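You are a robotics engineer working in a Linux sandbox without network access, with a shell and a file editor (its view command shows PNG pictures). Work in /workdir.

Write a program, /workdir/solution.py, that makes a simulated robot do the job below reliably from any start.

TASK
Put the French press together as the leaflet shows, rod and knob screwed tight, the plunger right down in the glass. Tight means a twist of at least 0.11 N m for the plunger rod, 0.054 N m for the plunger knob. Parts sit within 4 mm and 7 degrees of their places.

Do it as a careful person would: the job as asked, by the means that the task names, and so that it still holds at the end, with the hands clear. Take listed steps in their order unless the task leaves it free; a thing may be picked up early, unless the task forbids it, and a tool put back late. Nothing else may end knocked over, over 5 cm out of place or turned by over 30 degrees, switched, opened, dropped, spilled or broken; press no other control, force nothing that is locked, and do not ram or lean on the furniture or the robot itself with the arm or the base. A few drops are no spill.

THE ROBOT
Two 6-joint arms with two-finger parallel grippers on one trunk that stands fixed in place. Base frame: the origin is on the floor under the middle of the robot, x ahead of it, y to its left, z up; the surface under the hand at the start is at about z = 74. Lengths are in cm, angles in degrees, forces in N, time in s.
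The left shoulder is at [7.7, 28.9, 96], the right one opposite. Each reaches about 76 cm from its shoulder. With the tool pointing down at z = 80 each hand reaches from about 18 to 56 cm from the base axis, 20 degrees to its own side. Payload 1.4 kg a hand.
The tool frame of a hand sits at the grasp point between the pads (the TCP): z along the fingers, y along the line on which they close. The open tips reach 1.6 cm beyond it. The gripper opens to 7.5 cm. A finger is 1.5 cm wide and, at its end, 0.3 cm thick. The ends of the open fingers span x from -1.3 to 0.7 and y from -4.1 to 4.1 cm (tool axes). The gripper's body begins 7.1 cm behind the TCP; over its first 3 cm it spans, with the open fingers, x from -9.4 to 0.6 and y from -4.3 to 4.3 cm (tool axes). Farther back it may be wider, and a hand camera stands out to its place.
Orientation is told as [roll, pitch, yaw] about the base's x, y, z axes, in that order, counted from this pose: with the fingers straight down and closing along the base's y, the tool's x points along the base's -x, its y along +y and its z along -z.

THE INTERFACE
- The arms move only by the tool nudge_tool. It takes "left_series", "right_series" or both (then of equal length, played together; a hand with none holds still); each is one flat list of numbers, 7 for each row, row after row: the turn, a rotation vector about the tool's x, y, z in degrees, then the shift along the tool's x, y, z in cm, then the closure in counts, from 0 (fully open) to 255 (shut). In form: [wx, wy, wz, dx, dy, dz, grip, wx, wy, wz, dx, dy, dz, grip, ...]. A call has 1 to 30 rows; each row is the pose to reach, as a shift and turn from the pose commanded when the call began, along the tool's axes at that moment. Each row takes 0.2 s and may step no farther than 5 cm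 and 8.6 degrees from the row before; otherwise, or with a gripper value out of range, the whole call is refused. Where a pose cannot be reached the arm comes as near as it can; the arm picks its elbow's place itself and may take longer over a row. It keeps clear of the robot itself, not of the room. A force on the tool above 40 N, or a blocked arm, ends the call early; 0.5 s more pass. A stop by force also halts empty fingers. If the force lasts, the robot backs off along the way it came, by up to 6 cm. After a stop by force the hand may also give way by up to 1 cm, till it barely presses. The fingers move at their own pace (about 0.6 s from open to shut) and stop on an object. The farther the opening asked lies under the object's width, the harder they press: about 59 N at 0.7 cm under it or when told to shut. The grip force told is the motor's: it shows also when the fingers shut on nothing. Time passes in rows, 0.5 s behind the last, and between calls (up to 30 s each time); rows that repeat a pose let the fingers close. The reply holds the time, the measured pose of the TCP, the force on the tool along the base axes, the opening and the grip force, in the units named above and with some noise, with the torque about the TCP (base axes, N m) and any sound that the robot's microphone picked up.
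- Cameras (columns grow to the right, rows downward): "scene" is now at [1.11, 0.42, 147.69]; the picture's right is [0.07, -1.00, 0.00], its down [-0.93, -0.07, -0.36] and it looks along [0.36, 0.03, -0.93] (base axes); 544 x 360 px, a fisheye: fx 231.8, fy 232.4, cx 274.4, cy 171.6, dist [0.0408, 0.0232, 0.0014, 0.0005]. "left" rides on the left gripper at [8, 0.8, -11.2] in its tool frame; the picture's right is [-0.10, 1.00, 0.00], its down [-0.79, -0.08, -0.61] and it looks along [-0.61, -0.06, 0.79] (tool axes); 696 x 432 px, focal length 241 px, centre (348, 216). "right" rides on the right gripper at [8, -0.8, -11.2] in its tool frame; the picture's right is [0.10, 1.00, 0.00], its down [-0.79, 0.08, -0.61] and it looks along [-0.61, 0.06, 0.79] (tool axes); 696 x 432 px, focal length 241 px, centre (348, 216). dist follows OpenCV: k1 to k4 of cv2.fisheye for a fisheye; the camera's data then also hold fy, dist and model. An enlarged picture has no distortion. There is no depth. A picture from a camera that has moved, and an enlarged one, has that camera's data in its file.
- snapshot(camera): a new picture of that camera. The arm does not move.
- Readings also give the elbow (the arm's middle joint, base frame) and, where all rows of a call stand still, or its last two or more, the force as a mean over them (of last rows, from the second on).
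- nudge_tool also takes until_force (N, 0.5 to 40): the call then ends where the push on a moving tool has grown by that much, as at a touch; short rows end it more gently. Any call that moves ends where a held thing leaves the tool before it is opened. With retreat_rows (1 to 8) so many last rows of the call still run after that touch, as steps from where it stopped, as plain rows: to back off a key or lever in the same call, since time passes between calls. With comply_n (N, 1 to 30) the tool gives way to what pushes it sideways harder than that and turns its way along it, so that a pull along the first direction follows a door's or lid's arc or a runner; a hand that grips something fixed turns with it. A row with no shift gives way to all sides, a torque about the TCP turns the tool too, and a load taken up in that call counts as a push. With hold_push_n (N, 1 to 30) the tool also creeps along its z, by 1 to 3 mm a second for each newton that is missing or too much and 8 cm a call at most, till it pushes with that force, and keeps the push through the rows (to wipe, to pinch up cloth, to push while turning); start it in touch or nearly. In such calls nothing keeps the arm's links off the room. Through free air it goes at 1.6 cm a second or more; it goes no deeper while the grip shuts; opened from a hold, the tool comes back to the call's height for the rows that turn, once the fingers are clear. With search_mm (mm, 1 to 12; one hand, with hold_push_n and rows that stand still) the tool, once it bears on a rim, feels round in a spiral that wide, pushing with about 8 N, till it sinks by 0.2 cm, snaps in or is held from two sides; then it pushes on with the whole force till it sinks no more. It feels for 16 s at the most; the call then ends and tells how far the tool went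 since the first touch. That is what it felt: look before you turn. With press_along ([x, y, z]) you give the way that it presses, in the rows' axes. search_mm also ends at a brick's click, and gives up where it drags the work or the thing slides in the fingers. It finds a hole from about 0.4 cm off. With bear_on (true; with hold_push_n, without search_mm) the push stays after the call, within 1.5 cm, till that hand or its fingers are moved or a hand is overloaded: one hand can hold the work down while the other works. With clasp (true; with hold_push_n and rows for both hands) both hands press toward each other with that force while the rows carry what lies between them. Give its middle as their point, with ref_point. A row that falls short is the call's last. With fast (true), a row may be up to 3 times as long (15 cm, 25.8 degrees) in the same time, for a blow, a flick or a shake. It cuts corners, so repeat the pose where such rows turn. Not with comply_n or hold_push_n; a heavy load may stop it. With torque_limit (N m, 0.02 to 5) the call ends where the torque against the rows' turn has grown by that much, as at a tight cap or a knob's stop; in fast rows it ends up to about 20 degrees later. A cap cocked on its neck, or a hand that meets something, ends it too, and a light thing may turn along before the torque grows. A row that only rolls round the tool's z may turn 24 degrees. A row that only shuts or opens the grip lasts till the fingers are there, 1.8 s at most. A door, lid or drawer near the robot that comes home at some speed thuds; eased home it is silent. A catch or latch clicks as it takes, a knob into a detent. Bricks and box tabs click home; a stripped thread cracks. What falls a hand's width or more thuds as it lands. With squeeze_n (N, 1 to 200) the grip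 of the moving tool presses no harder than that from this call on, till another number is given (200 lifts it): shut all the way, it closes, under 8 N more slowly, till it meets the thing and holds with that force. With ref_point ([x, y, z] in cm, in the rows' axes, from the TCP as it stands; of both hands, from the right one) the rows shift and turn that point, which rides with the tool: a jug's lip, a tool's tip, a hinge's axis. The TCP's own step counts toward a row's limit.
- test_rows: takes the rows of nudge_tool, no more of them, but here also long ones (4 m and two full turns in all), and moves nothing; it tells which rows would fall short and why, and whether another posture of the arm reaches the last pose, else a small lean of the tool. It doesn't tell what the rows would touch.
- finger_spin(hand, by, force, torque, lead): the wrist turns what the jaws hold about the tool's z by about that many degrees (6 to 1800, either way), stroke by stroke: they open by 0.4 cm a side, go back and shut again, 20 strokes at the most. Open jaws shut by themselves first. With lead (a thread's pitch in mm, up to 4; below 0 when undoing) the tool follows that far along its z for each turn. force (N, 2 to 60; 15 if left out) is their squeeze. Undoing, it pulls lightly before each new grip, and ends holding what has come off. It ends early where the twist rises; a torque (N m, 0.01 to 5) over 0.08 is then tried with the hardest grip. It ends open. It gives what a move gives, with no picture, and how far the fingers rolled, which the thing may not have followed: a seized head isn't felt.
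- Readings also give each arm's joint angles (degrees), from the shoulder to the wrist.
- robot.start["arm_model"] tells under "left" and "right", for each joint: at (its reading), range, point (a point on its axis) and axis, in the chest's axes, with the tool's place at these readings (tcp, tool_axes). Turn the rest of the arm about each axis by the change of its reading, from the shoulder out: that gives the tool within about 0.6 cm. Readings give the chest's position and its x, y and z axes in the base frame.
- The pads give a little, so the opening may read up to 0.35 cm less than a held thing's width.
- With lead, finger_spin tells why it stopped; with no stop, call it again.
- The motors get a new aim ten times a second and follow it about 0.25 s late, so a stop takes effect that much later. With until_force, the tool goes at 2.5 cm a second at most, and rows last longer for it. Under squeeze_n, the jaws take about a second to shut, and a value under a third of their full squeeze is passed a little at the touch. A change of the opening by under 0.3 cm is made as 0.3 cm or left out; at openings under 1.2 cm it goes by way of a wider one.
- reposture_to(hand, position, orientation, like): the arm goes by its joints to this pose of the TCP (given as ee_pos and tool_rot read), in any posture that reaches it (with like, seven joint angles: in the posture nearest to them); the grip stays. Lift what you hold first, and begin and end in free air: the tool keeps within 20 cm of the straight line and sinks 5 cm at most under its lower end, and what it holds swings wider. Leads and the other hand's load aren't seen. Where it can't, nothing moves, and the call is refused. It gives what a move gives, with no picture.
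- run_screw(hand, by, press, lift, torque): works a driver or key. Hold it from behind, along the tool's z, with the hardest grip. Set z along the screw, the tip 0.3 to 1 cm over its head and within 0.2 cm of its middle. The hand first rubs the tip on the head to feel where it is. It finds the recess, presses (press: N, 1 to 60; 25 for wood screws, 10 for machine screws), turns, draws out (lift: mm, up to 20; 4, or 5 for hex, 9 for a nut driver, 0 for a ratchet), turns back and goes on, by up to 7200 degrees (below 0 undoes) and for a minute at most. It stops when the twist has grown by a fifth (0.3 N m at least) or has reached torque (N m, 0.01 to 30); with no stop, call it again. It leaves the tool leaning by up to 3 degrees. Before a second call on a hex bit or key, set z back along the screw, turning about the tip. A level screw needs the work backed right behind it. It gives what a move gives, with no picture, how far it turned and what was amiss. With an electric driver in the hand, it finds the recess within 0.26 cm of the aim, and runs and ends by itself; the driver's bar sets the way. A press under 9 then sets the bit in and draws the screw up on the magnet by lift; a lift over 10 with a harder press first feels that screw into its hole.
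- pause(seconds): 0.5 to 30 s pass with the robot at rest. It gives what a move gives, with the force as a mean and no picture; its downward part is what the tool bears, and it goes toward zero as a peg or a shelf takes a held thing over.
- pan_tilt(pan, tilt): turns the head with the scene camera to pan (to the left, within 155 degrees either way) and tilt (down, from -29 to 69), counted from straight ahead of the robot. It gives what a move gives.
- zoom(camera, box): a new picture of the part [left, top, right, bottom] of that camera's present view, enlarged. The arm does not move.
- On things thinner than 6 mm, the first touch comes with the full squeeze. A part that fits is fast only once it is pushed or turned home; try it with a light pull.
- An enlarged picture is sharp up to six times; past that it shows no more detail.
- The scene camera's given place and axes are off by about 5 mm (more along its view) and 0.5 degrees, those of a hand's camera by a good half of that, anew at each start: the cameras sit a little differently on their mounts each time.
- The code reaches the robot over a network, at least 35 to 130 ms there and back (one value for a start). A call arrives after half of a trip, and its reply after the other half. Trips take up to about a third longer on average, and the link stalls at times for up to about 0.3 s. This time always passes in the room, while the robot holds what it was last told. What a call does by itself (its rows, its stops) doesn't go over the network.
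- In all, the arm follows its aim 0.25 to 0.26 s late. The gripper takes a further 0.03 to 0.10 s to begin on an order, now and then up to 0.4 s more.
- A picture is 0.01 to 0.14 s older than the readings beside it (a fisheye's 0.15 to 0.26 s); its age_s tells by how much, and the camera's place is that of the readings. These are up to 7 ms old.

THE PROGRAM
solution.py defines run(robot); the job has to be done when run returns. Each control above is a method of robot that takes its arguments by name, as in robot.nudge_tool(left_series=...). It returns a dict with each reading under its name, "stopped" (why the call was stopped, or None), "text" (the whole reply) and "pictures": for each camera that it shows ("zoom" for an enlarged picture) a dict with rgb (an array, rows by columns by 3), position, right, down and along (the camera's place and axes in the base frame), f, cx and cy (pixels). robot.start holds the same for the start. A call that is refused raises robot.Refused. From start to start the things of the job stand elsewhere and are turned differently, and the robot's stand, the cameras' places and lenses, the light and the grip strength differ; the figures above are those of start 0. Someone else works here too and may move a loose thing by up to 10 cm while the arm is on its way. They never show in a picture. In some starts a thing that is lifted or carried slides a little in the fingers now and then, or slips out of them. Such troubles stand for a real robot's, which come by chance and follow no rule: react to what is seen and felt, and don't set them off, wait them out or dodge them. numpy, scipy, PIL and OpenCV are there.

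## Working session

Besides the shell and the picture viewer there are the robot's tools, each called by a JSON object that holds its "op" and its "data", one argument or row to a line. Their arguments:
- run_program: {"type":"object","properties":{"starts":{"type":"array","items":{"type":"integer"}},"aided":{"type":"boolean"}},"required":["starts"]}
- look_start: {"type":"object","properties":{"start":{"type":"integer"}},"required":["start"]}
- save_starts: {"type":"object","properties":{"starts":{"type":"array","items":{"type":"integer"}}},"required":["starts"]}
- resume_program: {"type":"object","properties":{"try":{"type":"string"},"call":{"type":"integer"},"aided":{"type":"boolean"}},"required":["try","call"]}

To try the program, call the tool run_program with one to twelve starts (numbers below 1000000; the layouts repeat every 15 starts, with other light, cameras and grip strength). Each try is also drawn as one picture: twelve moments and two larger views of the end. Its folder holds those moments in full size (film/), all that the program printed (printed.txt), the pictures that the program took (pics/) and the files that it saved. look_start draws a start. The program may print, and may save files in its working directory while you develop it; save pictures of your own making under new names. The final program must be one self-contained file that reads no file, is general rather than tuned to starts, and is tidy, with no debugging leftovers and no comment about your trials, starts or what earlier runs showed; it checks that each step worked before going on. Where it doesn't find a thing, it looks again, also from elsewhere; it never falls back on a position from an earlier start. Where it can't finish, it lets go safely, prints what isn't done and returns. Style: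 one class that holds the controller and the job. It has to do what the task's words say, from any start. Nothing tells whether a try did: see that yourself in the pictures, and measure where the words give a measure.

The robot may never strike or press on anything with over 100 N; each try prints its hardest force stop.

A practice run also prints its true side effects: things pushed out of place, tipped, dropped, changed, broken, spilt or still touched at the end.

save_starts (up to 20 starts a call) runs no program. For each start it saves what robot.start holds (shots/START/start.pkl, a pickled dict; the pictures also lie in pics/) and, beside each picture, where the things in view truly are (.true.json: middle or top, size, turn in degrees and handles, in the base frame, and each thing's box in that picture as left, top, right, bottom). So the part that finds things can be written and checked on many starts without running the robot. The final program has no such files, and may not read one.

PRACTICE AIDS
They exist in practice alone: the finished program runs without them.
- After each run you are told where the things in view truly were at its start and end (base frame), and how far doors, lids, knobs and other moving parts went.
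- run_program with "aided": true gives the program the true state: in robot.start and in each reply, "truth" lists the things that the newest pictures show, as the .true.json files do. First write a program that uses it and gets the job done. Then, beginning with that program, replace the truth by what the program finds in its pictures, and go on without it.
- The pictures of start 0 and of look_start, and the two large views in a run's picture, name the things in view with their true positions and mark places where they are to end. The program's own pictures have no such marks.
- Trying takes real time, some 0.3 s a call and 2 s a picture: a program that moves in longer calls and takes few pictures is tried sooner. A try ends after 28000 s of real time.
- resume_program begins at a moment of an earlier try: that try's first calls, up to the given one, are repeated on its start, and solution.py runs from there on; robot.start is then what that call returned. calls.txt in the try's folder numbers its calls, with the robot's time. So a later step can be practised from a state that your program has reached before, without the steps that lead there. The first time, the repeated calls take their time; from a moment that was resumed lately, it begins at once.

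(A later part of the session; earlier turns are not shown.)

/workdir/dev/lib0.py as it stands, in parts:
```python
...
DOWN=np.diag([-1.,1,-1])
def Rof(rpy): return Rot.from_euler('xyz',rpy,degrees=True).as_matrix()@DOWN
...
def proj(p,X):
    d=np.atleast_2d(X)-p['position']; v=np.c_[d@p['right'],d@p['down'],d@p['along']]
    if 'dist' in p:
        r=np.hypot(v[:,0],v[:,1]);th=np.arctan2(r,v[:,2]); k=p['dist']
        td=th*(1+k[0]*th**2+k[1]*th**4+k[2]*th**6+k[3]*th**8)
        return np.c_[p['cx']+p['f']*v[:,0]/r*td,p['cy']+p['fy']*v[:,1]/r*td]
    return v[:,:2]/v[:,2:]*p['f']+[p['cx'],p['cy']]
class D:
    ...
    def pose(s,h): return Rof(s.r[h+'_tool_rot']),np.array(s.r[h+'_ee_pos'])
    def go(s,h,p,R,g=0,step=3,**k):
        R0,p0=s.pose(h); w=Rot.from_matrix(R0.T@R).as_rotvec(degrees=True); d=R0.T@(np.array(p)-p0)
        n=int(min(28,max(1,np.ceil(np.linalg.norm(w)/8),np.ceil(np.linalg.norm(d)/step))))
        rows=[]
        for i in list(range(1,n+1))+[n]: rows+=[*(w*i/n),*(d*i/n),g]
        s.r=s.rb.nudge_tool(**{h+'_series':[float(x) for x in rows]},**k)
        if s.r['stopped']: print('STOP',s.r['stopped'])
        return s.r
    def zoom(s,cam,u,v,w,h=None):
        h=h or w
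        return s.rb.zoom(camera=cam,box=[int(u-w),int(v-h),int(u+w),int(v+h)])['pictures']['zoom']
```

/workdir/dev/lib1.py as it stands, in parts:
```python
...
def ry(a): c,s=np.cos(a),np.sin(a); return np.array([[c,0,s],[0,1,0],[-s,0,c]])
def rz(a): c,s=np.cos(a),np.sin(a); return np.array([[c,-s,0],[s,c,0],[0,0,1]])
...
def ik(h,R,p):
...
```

```bash
cd /workdir/dev; cat > an3.py <<'E'
import pickle,numpy as np
np.set_printoptions(precision=1,suppress=True,linewidth=200,formatter={'float':'{:5.1f}'.format})
A=pickle.load(open('../runs/008_start0/log.pkl','rb'));B=pickle.load(open('../runs/008_start15/log.pkl','rb'))
for i,(a,b) in enumerate(zip(A,B)):
    if 4<i<44 and i%2==0: continue
    print('%5.1f %4.1f'%(a[0],a[1][0]),*[ (x[2][h][1]-x[2][h][0]-x[1]) for x in (a,b) for h in('left','right')])
E
python3 an3.py
```

```text
  2.0  0.0 [  0.2  -0.4  -0.2  -0.1   0.3   0.3] [  0.3  -0.2   0.6   0.0   0.2   0.4] [  0.0   0.1  -0.3  -0.1  -0.2   0.3] [  0.1  -0.0  -0.3   0.0  -0.4  -0.0]
  4.6  0.0 [  0.2  -0.4  -0.2  -0.1   0.3   0.3] [  0.3  -0.2   0.5   0.0   0.2   0.4] [  0.0   0.1  -0.3  -0.1  -0.2   0.3] [  0.1  -0.0  -0.3   0.0  -0.3   0.1]
  7.2  0.0 [  0.2  -0.4  -0.1  -0.1   0.3   0.2] [  0.2  -0.2   0.5   0.0   0.2   0.4] [  0.0   0.1  -0.3  -0.1  -0.2   0.3] [  0.1  -0.0  -0.3   0.0  -0.3   0.1]
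  9.8  0.0 [  0.2  -0.4  -0.1  -0.1   0.3   0.2] [  0.2  -0.2   0.4   0.0   0.2   0.4] [  0.0   0.1  -0.2  -0.1  -0.2   0.3] [  0.1  -0.0  -0.3   0.0  -0.3   0.1]
 10.6  0.2 [  0.1  -0.5   0.0  -0.1   0.1   0.1] [  0.2  -0.3   0.2   0.0   0.1   0.2] [ -0.1  -0.1  -0.2  -0.2  -0.3   0.0] [  0.1  -0.2  -0.1   0.0  -0.3  -0.1]
 11.4  0.4 [  0.0  -0.6  -0.2  -0.2  -0.1  -0.1] [  0.1  -0.5  -0.0   0.0  -0.1   0.1] [ -0.1  -0.2  -0.3  -0.0  -0.2  -0.1] [ -0.1  -0.3  -0.2  -0.1  -0.4  -0.3]
 13.0  0.8 [ -0.3  -0.5  -0.3  -0.2  -0.3  -0.4] [ -0.2  -0.5  -0.3   0.0  -0.2  -0.2] [ -0.4  -0.5  -0.3  -0.3  -0.3  -0.2] [ -0.2  -0.6   0.1  -0.2  -0.5  -0.4]
 14.6  1.2 [ -0.4  -0.7  -0.1  -0.2  -0.5  -0.5] [ -0.2  -0.6  -0.4  -0.3  -0.1  -0.3] [ -0.3  -0.4   0.1  -0.2  -0.2  -0.1] [ -0.1  -0.7  -0.2  -0.1  -0.2  -0.3]
 16.2  1.6 [ -0.4  -0.3  -0.2  -0.1  -0.3  -0.3] [ -0.2  -0.6  -0.2  -0.3  -0.3  -0.3] [ -0.3  -0.6  -0.3  -0.1  -0.4  -0.1] [ -0.2  -0.5  -0.2   0.0  -0.2  -0.4]
 17.9  2.0 [ -0.4  -0.7   0.1  -0.3  -0.4  -0.3] [ -0.3  -0.7   0.1  -0.1  -0.4  -0.1] [ -0.2  -0.5  -0.2  -0.1  -0.4   0.0] [ -0.3  -0.8   0.1  -0.5  -0.4  -0.4]
 19.6  1.6 [ -0.1  -0.3   0.3  -0.1  -0.0   0.0] [  0.2  -0.2  -0.0   0.4  -0.0   0.3] [  0.0  -0.0   0.1   0.2  -0.0   0.1] [ -0.0  -0.1   0.2   0.1  -0.0   0.1]
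 21.1  1.2 [  0.2   0.1   0.1   0.3   0.3   0.3] [  0.4   0.2   0.3   0.2   0.4   0.5] [  0.1   0.4   0.1   0.4   0.3   0.2] [  0.1   0.3   0.6   0.0   0.2   0.3]
 22.7  0.8 [  0.0   0.5   0.1   0.2   0.2   0.0] [  0.2   0.6   0.7   0.0   0.3   0.4] [  0.0   0.7   0.4   0.3   0.1   0.0] [  0.2   0.6   0.4  -0.1   0.4   0.5]
 24.3  0.4 [  0.2   0.6   0.2  -0.0   0.3   0.1] [  0.3   0.7  -0.2   0.4   0.4   0.4] [  0.0   0.7   0.5   0.3   0.3   0.0] [  0.3   0.7   0.4   0.3   0.2   0.2]
 25.9  0.0 [  0.2   0.8   0.3   0.3   0.5   0.3] [  0.4   0.9   0.2   0.1   0.4   0.6] [  0.1   0.9   0.3   0.2   0.5   0.2] [  0.3   0.7   0.3  -0.1   0.4   0.2]
 27.5 -0.4 [  0.1   0.8   0.4   0.3   0.2   0.1] [  0.3   1.0  -0.1   0.4   0.4   0.5] [  0.3   0.9   0.5   0.1   0.6   0.4] [  0.1   1.0   0.4   0.1   0.2   0.1]
 29.0 -0.8 [  0.1   0.7   0.5  -0.0   0.3   0.1] [  0.2   0.9   0.1   0.2   0.5   0.5] [  0.2   0.7   0.5   0.2   0.5   0.3] [  0.3   0.7   0.2   0.0   0.5   0.4]
 30.6 -1.2 [  0.0   0.5   0.3  -0.1   0.3   0.1] [  0.4   0.8   0.5   0.3   0.6   0.3] [  0.3   0.4   0.5  -0.1   0.5   0.5] [  0.2   0.7   0.6  -0.1   0.5   0.4]
 32.2 -1.6 [  0.0   0.8   0.2   0.1   0.3   0.3] [  0.2   0.5   0.4   0.3   0.3   0.1] [  0.2   0.5   0.1   0.1   0.3   0.0] [  0.3   0.7   0.5  -0.1   0.3   0.1]
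 33.7 -2.0 [  0.2   1.0   0.1   0.2   0.3   0.2] [  0.2   0.7   0.1   0.5   0.3   0.3] [  0.1   0.8   0.3   0.3   0.4   0.1] [  0.3   0.9  -0.1   0.3   0.3   0.2]
 35.3 -1.6 [  0.0   0.5  -0.3  -0.0   0.0  -0.1] [  0.1   0.4  -0.3   0.3   0.0  -0.0] [ -0.1   0.4  -0.2  -0.0   0.0  -0.2] [ -0.0   0.5  -0.2  -0.2   0.0  -0.2]
 37.0 -1.2 [ -0.3   0.2  -0.4  -0.1  -0.2  -0.4] [ -0.0  -0.0  -0.2   0.0  -0.1  -0.1] [ -0.3  -0.0  -0.3   0.1  -0.2  -0.4] [ -0.1   0.1  -0.5   0.0  -0.2  -0.0]
 38.5 -0.8 [ -0.2  -0.2   0.0   0.2  -0.2  -0.4] [ -0.2  -0.3  -0.4   0.3  -0.2  -0.4] [ -0.2  -0.3  -0.6  -0.0  -0.1  -0.3] [ -0.3  -0.2  -0.0  -0.2  -0.3  -0.2]
 40.2 -0.4 [ -0.3  -0.5   0.1  -0.1  -0.5  -0.5] [ -0.3  -0.5  -0.2   0.1  -0.3  -0.0] [ -0.4  -0.3  -0.7   0.1  -0.4  -0.5] [ -0.2  -0.3  -0.4   0.1  -0.3  -0.2]
 41.8 -0.0 [ -0.3  -0.6  -0.2  -0.1  -0.4  -0.5] [ -0.1  -0.5  -0.3   0.1  -0.2  -0.0] [ -0.2  -0.0  -0.8   0.2  -0.2  -0.4] [ -0.1  -0.4  -0.6   0.0  -0.3  -0.2]
 44.4 -0.0 [ -0.3  -0.6  -0.2  -0.1  -0.4  -0.5] [ -0.1  -0.5  -0.3   0.1  -0.2  -0.0] [ -0.2  -0.0  -0.8   0.2  -0.2  -0.4] [ -0.1  -0.4  -0.6   0.0  -0.2  -0.1]
 46.9 -0.0 [ -0.3  -0.6  -0.2  -0.1  -0.4  -0.5] [ -0.1  -0.5  -0.3   0.1  -0.2  -0.0] [ -0.1  -0.0  -0.8   0.2  -0.2  -0.4] [ -0.0  -0.4  -0.6   0.0  -0.2  -0.1]
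 49.5 -0.0 [ -0.3  -0.6  -0.2  -0.1  -0.4  -0.5] [ -0.1  -0.4  -0.3   0.1  -0.2  -0.0] [ -0.1   0.1  -0.8   0.2  -0.2  -0.4] [ -0.0  -0.4  -0.6   0.0  -0.2  -0.1]
 50.3  2.0 [ -0.3  -0.4   0.5  -0.3  -0.5  -0.6] [ -0.3  -0.2  -0.0   0.2  -0.4  -0.5] [ -0.1  -0.4   0.4  -0.3  -0.2  -0.4] [ -0.1  -0.7   0.6  -0.3  -0.3  -0.2]
 51.0  0.0 [  0.0   0.8  -0.1  -0.0   0.2  -0.1] [  0.1   1.2  -0.7   0.3   0.3  -0.0] [  0.3   1.1  -0.6   0.2   0.4   0.1] [  0.3   1.1  -1.1   0.4   0.5   0.3]
 51.8 -2.0 [  0.1   0.7  -0.4   0.3   0.6   0.1] [  0.1   1.0  -0.8   0.5   0.3  -0.0] [  0.2   0.7  -0.3   0.1   0.5   0.2] [  0.1   1.2  -1.4   0.8   0.3   0.2]
 52.6  0.0 [ -0.4  -1.1   0.8  -0.5  -0.4  -0.5] [ -0.2  -0.7   0.7  -0.2  -0.1  -0.4] [ -0.5  -0.7   0.3  -0.1  -0.3  -0.4] [ -0.3  -0.6   0.5  -0.1  -0.2  -0.3]
 53.4  1.0 [ -0.3  -0.8   0.7  -0.3  -0.4  -0.5] [ -0.1  -0.7   0.5  -0.2  -0.2  -0.3] [ -0.3  -0.7   0.5  -0.3  -0.5  -0.3] [ -0.2  -1.0   0.7  -0.4  -0.4  -0.3]
 54.2  0.0 [  0.2   0.2  -0.3   0.4   0.3   0.0] [  0.4   0.2  -0.1  -0.1   0.2   0.1] [  0.2   0.1  -0.4   0.2   0.1   0.2] [  0.3  -0.0  -0.2   0.0   0.2   0.2]
 55.0 -1.0 [  0.4   0.8  -0.3   0.2   0.7   0.2] [  0.4   0.9  -0.5   0.3   0.5   0.4] [  0.3   0.8  -0.6   0.6   0.6   0.2] [  0.2   0.7  -0.2   0.3   0.4   0.3]
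 55.7  0.0 [ -0.1  -0.0  -0.2   0.2   0.0   0.1] [ -0.2  -0.0   0.4  -0.1  -0.1  -0.0] [ -0.3  -0.1   0.3   0.1   0.0  -0.3] [ -0.4  -0.3   0.5   0.0  -0.3  -0.2]
 56.6  3.0 [ -0.2  -0.6   0.4  -0.0  -0.5  -0.5] [ -0.0  -0.9   0.8  -0.4  -0.4  -0.3] [ -0.4  -0.6   0.4  -0.4  -0.6  -0.4] [ -0.2  -0.5   0.4  -0.1  -0.2  -0.0]
 57.4  0.0 [  0.1   0.7  -0.5   0.6   0.2   0.1] [  0.4   0.7  -0.2   0.1   0.4   0.3] [  0.3   0.6   0.2  -0.1   0.5   0.3] [  0.3   0.9  -0.0  -0.2   0.5   0.4]
 61.0  0.0 [  0.1   0.6  -0.5   0.7   0.2   0.1] [  0.4   0.7  -0.2   0.1   0.4   0.3] [  0.2   0.6   0.2  -0.1   0.5   0.3] [  0.3   0.9  -0.0  -0.2   0.6   0.4]
 64.5  0.0 [  0.1   0.6  -0.5   0.7   0.2   0.1] [  0.4   0.7  -0.2   0.1   0.4   0.3] [  0.2   0.6   0.2  -0.1   0.5   0.3] [  0.3   0.9  -0.0  -0.2   0.5   0.4]
 68.1  0.0 [  0.1   0.6  -0.4   0.7   0.2   0.1] [  0.4   0.7  -0.1   0.1   0.4   0.3] [  0.2   0.5   0.2  -0.1   0.5   0.3] [  0.3   0.8   0.1  -0.2   0.5   0.3]
```

```bash
cd /workdir/dev; cat > ex4.py <<'E'
def run(robot):
    d=D(robot)
    T={t['name']:t for t in robot.start['truth']}
    def look(h,n,az,dist,z,lean=50,w=58,dz=0):
        c=np.array(T[n]['centre'])+[0,0,dz]; a=np.radians(az)
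        R=rz(a)@ry(-np.radians(lean))@DOWN
        pos=np.r_[c[:2]-dist*np.array([np.cos(a),np.sin(a)]),z]
        print(n,ik(h,R,pos))
        d.go(h,[*d.pose(h)[1][:2],95],d.pose(h)[0])
        d.go(h,[*pos[:2],95],R); d.go(h,pos,R); d.go(h,pos,R)
        p=robot.snapshot(camera=h)['pictures'][h]
        u,v=proj(p,c)[0]
        q=d.zoom(h,u,v,w,w*0.62); print(n,u,v,q['f'],q['cx'],q['cy'],q['position'],q['along'],q['right'])
    look('right','splash guard',0,2,77,w=80)
    look('right','plunger knob',15,0,77)
    look('right','copper lid',30,2,77,w=80)
    look('right','guide bush',-25,0,77)
    look('right','cross plate',20,3,77.5,w=80)
    look('right','glass beaker',15,6,80,w=150)
    d.go('right',[35,-20,98],Rof([0,0,0]))
    look('left','gold mesh',0,2,79,w=80,lean=50)
    look('left','spiral plate',-15,2,79,w=80,lean=50)
    look('left','plunger rod',-5,2,80,lean=50,dz=-6)
    look('left','plunger rod',-5,2,91,lean=50,dz=8)
    look('left','press frame',-30,7,80,lean=50,w=130)
E
cat lib0.py lib1.py ex4.py > ../solution.py
```

```text
(no output)
```

{"op": "run_program", "data": {
  "starts": [1],
  "aided": true
}}

```text
start 1: the program ran to its end; ended at 76 s after 67 calls; force stops 0; side effects: fp rod is still touched; picture: runs/009_start1/film.png
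truly, at the start (base frame, cm): press frame middle [62.6, 16.8, 78.4], turned 28.0 degrees; glass beaker middle [48.9, 2.6, 80.1], turned 124.0 degrees; cross plate middle [59.3, -10.8, 75.8], turned -100.0 degrees; silver mesh middle [43.8, 30.6, 76.2], turned -91.0 degrees; red spacer middle [43.6, 21.6, 76.2], turned -91.0 degrees; gold mesh middle [34.8, 30.8, 76.2], turned -91.0 degrees; spiral plate middle [34.6, 21.8, 76.3], turned -91.0 degrees; splash guard middle [37.9, -29.3, 75.2], turned -130.0 degrees; copper lid middle [40.7, -9.9, 75.3], turned 9.0 degrees; guide bush middle [52.2, -22.3, 74.4], turned 160.0 degrees; plunger rod middle [50.2, 26.0, 83.1], turned 179.0 degrees; plunger knob middle [42.9, -20.2, 75.5], turned 80.0 degrees; price sign middle [38.0, -47.0, 77.0], turned -86.0 degrees; drying board middle [41.7, 26.2, 75.3], turned -91.0 degrees; slate middle [54.0, -46.0, 74.7], turned -90.0 degrees
truly, at the end (base frame, cm): press frame middle [62.6, 16.8, 78.4], turned 28.0 degrees; glass beaker middle [48.9, 2.6, 80.1], turned 124.0 degrees; cross plate middle [59.3, -10.8, 75.8], turned -100.0 degrees; silver mesh middle [43.8, 30.6, 76.2], turned -91.0 degrees; red spacer middle [43.6, 21.6, 76.2], turned -91.0 degrees; gold mesh middle [34.8, 30.8, 76.2], turned -91.0 degrees; spiral plate middle [34.6, 21.8, 76.3], turned -91.0 degrees; splash guard middle [37.9, -29.3, 75.2], turned -130.0 degrees; copper lid middle [40.7, -9.9, 75.3], turned 9.0 degrees; guide bush middle [52.2, -22.3, 74.4], turned 160.0 degrees; plunger rod middle [50.2, 26.3, 83.2], turned 179.0 degrees; plunger knob middle [42.9, -20.2, 75.5], turned 80.0 degrees; drying board middle [41.7, 26.2, 75.3], turned -91.0 degrees; press leaflet middle [84.2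, 13.1, 87.3], turned -83.0 degrees; price sign middle [38.0, -47.0, 77.0], turned -86.0 degrees; slate middle [54.0, -46.0, 74.7], turned -90.0 degrees
splash guard [  2.01  19.92 166.23 -56.14  91.54   1.29]
splash guard 347.6397692423292 184.387655940827 1047.0 352.4 357.4 [ 22.23 -29.99  77.94] [ 1.    0.05 -0.04] [-0.06  1.   -0.07]
plunger knob [ 14.83  27.   146.79 -43.79  89.87  -0.11]
plunger knob 349.95628634462554 179.31813800409174 1444.2 342.0 438.0 [ 29.95 -24.52  78.13] [ 0.95  0.32 -0.04] [-0.32  0.94 -0.08]
copper lid [ 30.12  26.92 146.98 -43.9   90.09   0.07]
copper lid 347.4743333052621 183.6827247277582 1047.0 352.4 357.4 [ 27.52 -18.39  78.02] [ 0.83  0.55 -0.04] [-0.55  0.83 -0.07]
guide bush [ 17.72  39.09 116.61 -16.91 121.31  30.69]
guide bush 349.85521960555906 163.5323563050511 1444.2 342.0 534.0 [ 39.42 -17.09  78.06] [ 0.93 -0.37 -0.04] [ 0.37  0.93 -0.07]
cross plate [ 19.75  45.15 105.13 -20.28  89.81  -0.16]
cross plate 347.42235797225095 187.640102637237 1047.0 352.4 340.0 [ 43.85 -17.36  78.45] [ 0.92  0.4  -0.04] [-0.4   0.91 -0.08]
glass beaker [ 45.97  34.87 115.8  -16.3  113.22  21.1 ]
glass beaker 343.351347261321 213.98581435889236 558.4 359.6 223.0 [30.02 -3.19 81.07] [ 0.95  0.31 -0.04] [-0.31  0.95 -0.08]
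gold mesh [ -2.71   6.35 172.9  -49.21  87.92  -1.74]
gold mesh 346.64978270387184 171.08703443747015 1047.0 356.7 413.9 [19.02 31.6  79.85] [ 1.   -0.06 -0.04] [0.06 1.   0.08]
spiral plate [ 16.66   7.75 170.8  -48.54  91.28   1.07]
spiral plate 346.5919537464398 172.44997484123053 1039.8 356.6 406.1 [19.53 26.66 79.85] [ 0.95 -0.31 -0.04] [0.32 0.95 0.08]
plunger rod [  5.23  24.77 135.99 -30.76  90.18   0.15]
plunger rod 344.9765410942682 168.2671157201706 1444.2 372.0 504.0 [34.57 28.22 80.95] [ 0.99 -0.14 -0.04] [0.15 0.99 0.08]
plunger rod [  5.23   6.2  127.08  -3.28  90.18   0.15]
plunger rod 349.1393598459768 213.55490428617537 1444.2 342.0 234.0 [34.6  28.19 91.91] [ 0.99 -0.14 -0.04] [0.15 0.99 0.08]
press frame [  6.45  38.91 108.73 -15.18  72.18 -15.65]
press frame 351.8816907166239 195.44675838266386 641.9 340.0 272.0 [45.12 27.85 81.02] [ 0.83 -0.55 -0.04] [0.55 0.83 0.08]
```

```bash
cd /workdir; ls runs/009_start1/pics/*zoom.png | xargs -n1 basename | tr '\n' ' '; python3 -c "
from PIL import Image;import glob,numpy as np
F=sorted(glob.glob('runs/009_start1/pics/*zoom.png'))
for k,S in enumerate((F[:6],F[6:])):
  W=Image.new('RGB',(696*2,432*3))
  for i,f in enumerate(S):
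    a=np.asarray(Image.open(f).convert('RGB'))[::-1,::-1]; W.paste(Image.fromarray((255*(a/255.)**.6).astype('uint8')),((i%2)*696,(i//2)*432))
  W.save('/tmp/%s.png'%'ab'[k])
"
```

```text
007_zoom.png 014_zoom.png 021_zoom.png 028_zoom.png 036_zoom.png 043_zoom.png 052_zoom.png 059_zoom.png 066_zoom.png 073_zoom.png 080_zoom.png 
```

View /tmp/a.png

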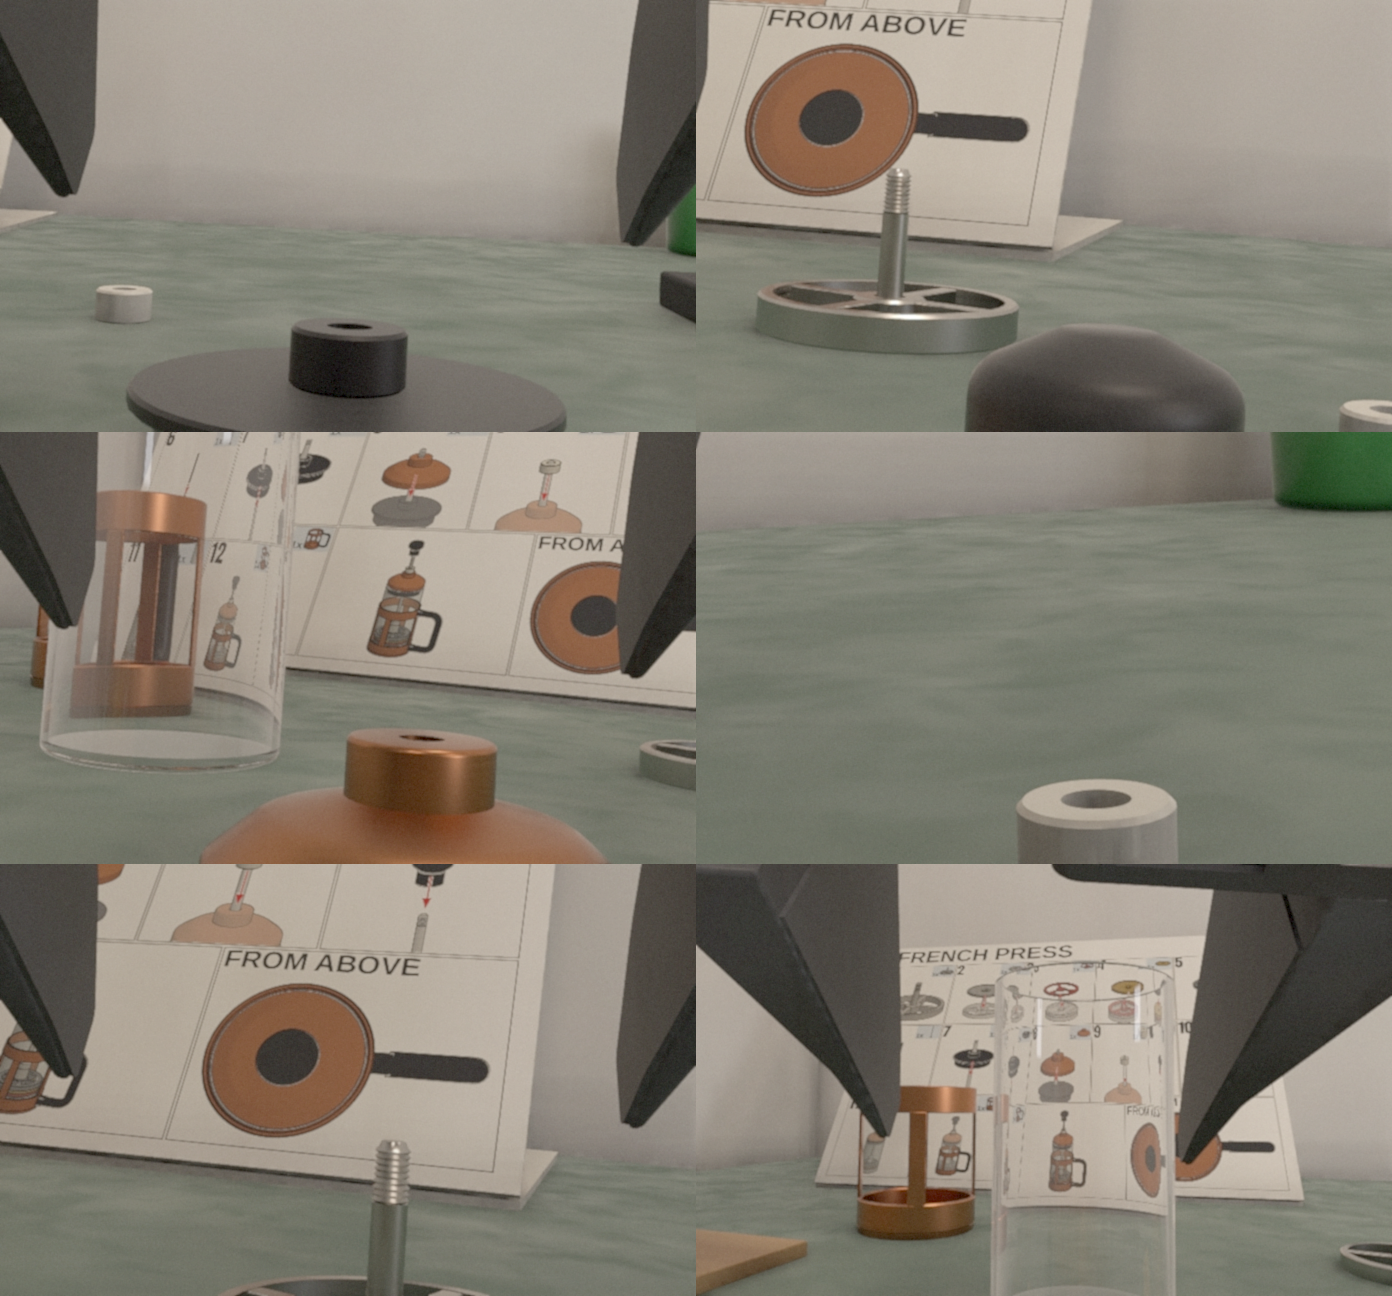

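View /tmp/b.png

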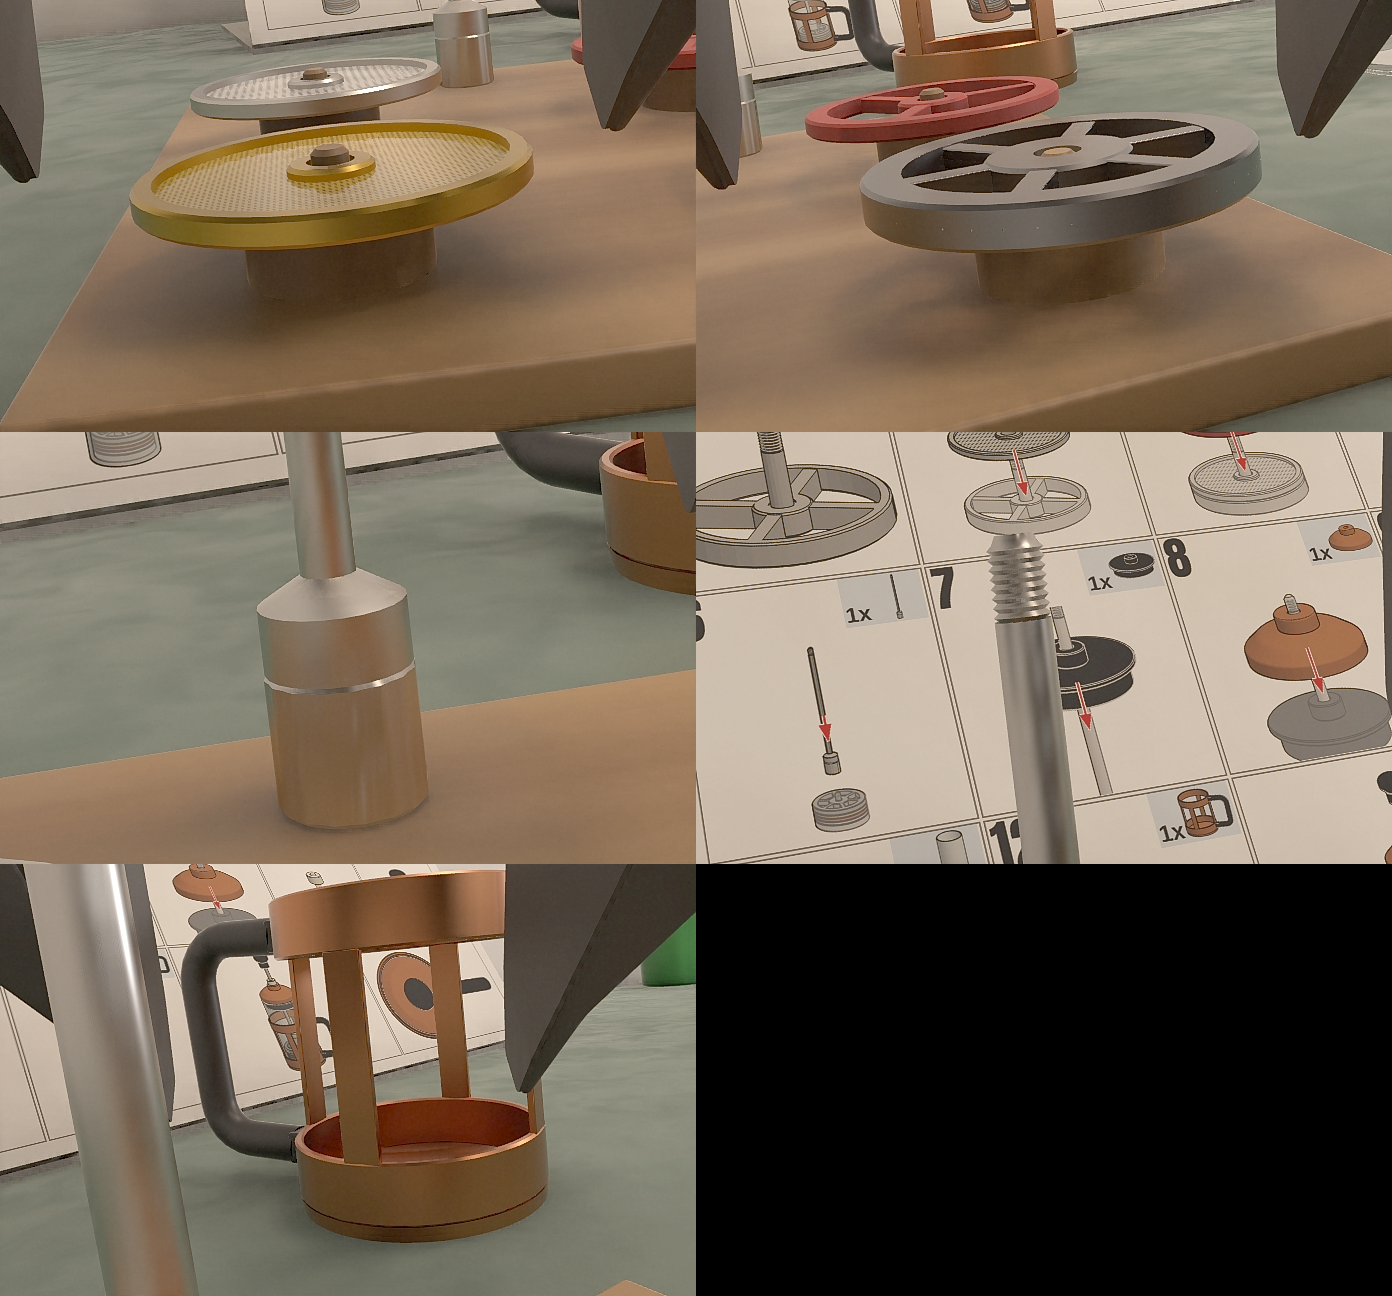

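```bash
cd /workdir/dev; cat > vis0.py <<'E'
import numpy as np, cv2, json, pickle
from PIL import Image
from types import SimpleNamespace as NS
from scipy.spatial.transform import Rotation as Rot
np.set_printoptions(precision=3,suppress=True,linewidth=170)
def load(f):
    j=json.load(open(f.replace('.png','.json'))); j={k:(np.array(v) if isinstance(v,list) else v) for k,v in j.items()}
    j['rgb']=np.asarray(Image.open(f).convert('RGB')); return j
E
python3 - <<'E'
import sys; sys.path.insert(0,'/workdir/dev')
from vis0 import *
def crop(f,box,s):
    a=load('/workdir/runs/'+f)['rgb'][box[1]:box[3],box[0]:box[2]]
    return cv2.resize((255*(a/255.)**.65).astype('uint8'),None,fx=s,fy=s,interpolation=cv2.INTER_CUBIC)
ims=[crop('006_start0/pics/017_zoom.png',(230,30,530,320),2.4),crop('006_start0/pics/030_zoom.png',(260,80,560,370),2.4),crop('006_start0/pics/037_zoom.png',(140,90,440,380),2.4),crop('006_start0/pics/046_zoom.png',(130,90,430,380),2.4)]
Image.fromarray(np.vstack([np.hstack(ims[:2]),np.hstack(ims[2:])])).save('/tmp/a.png')
E
```

```text
(no output)
```

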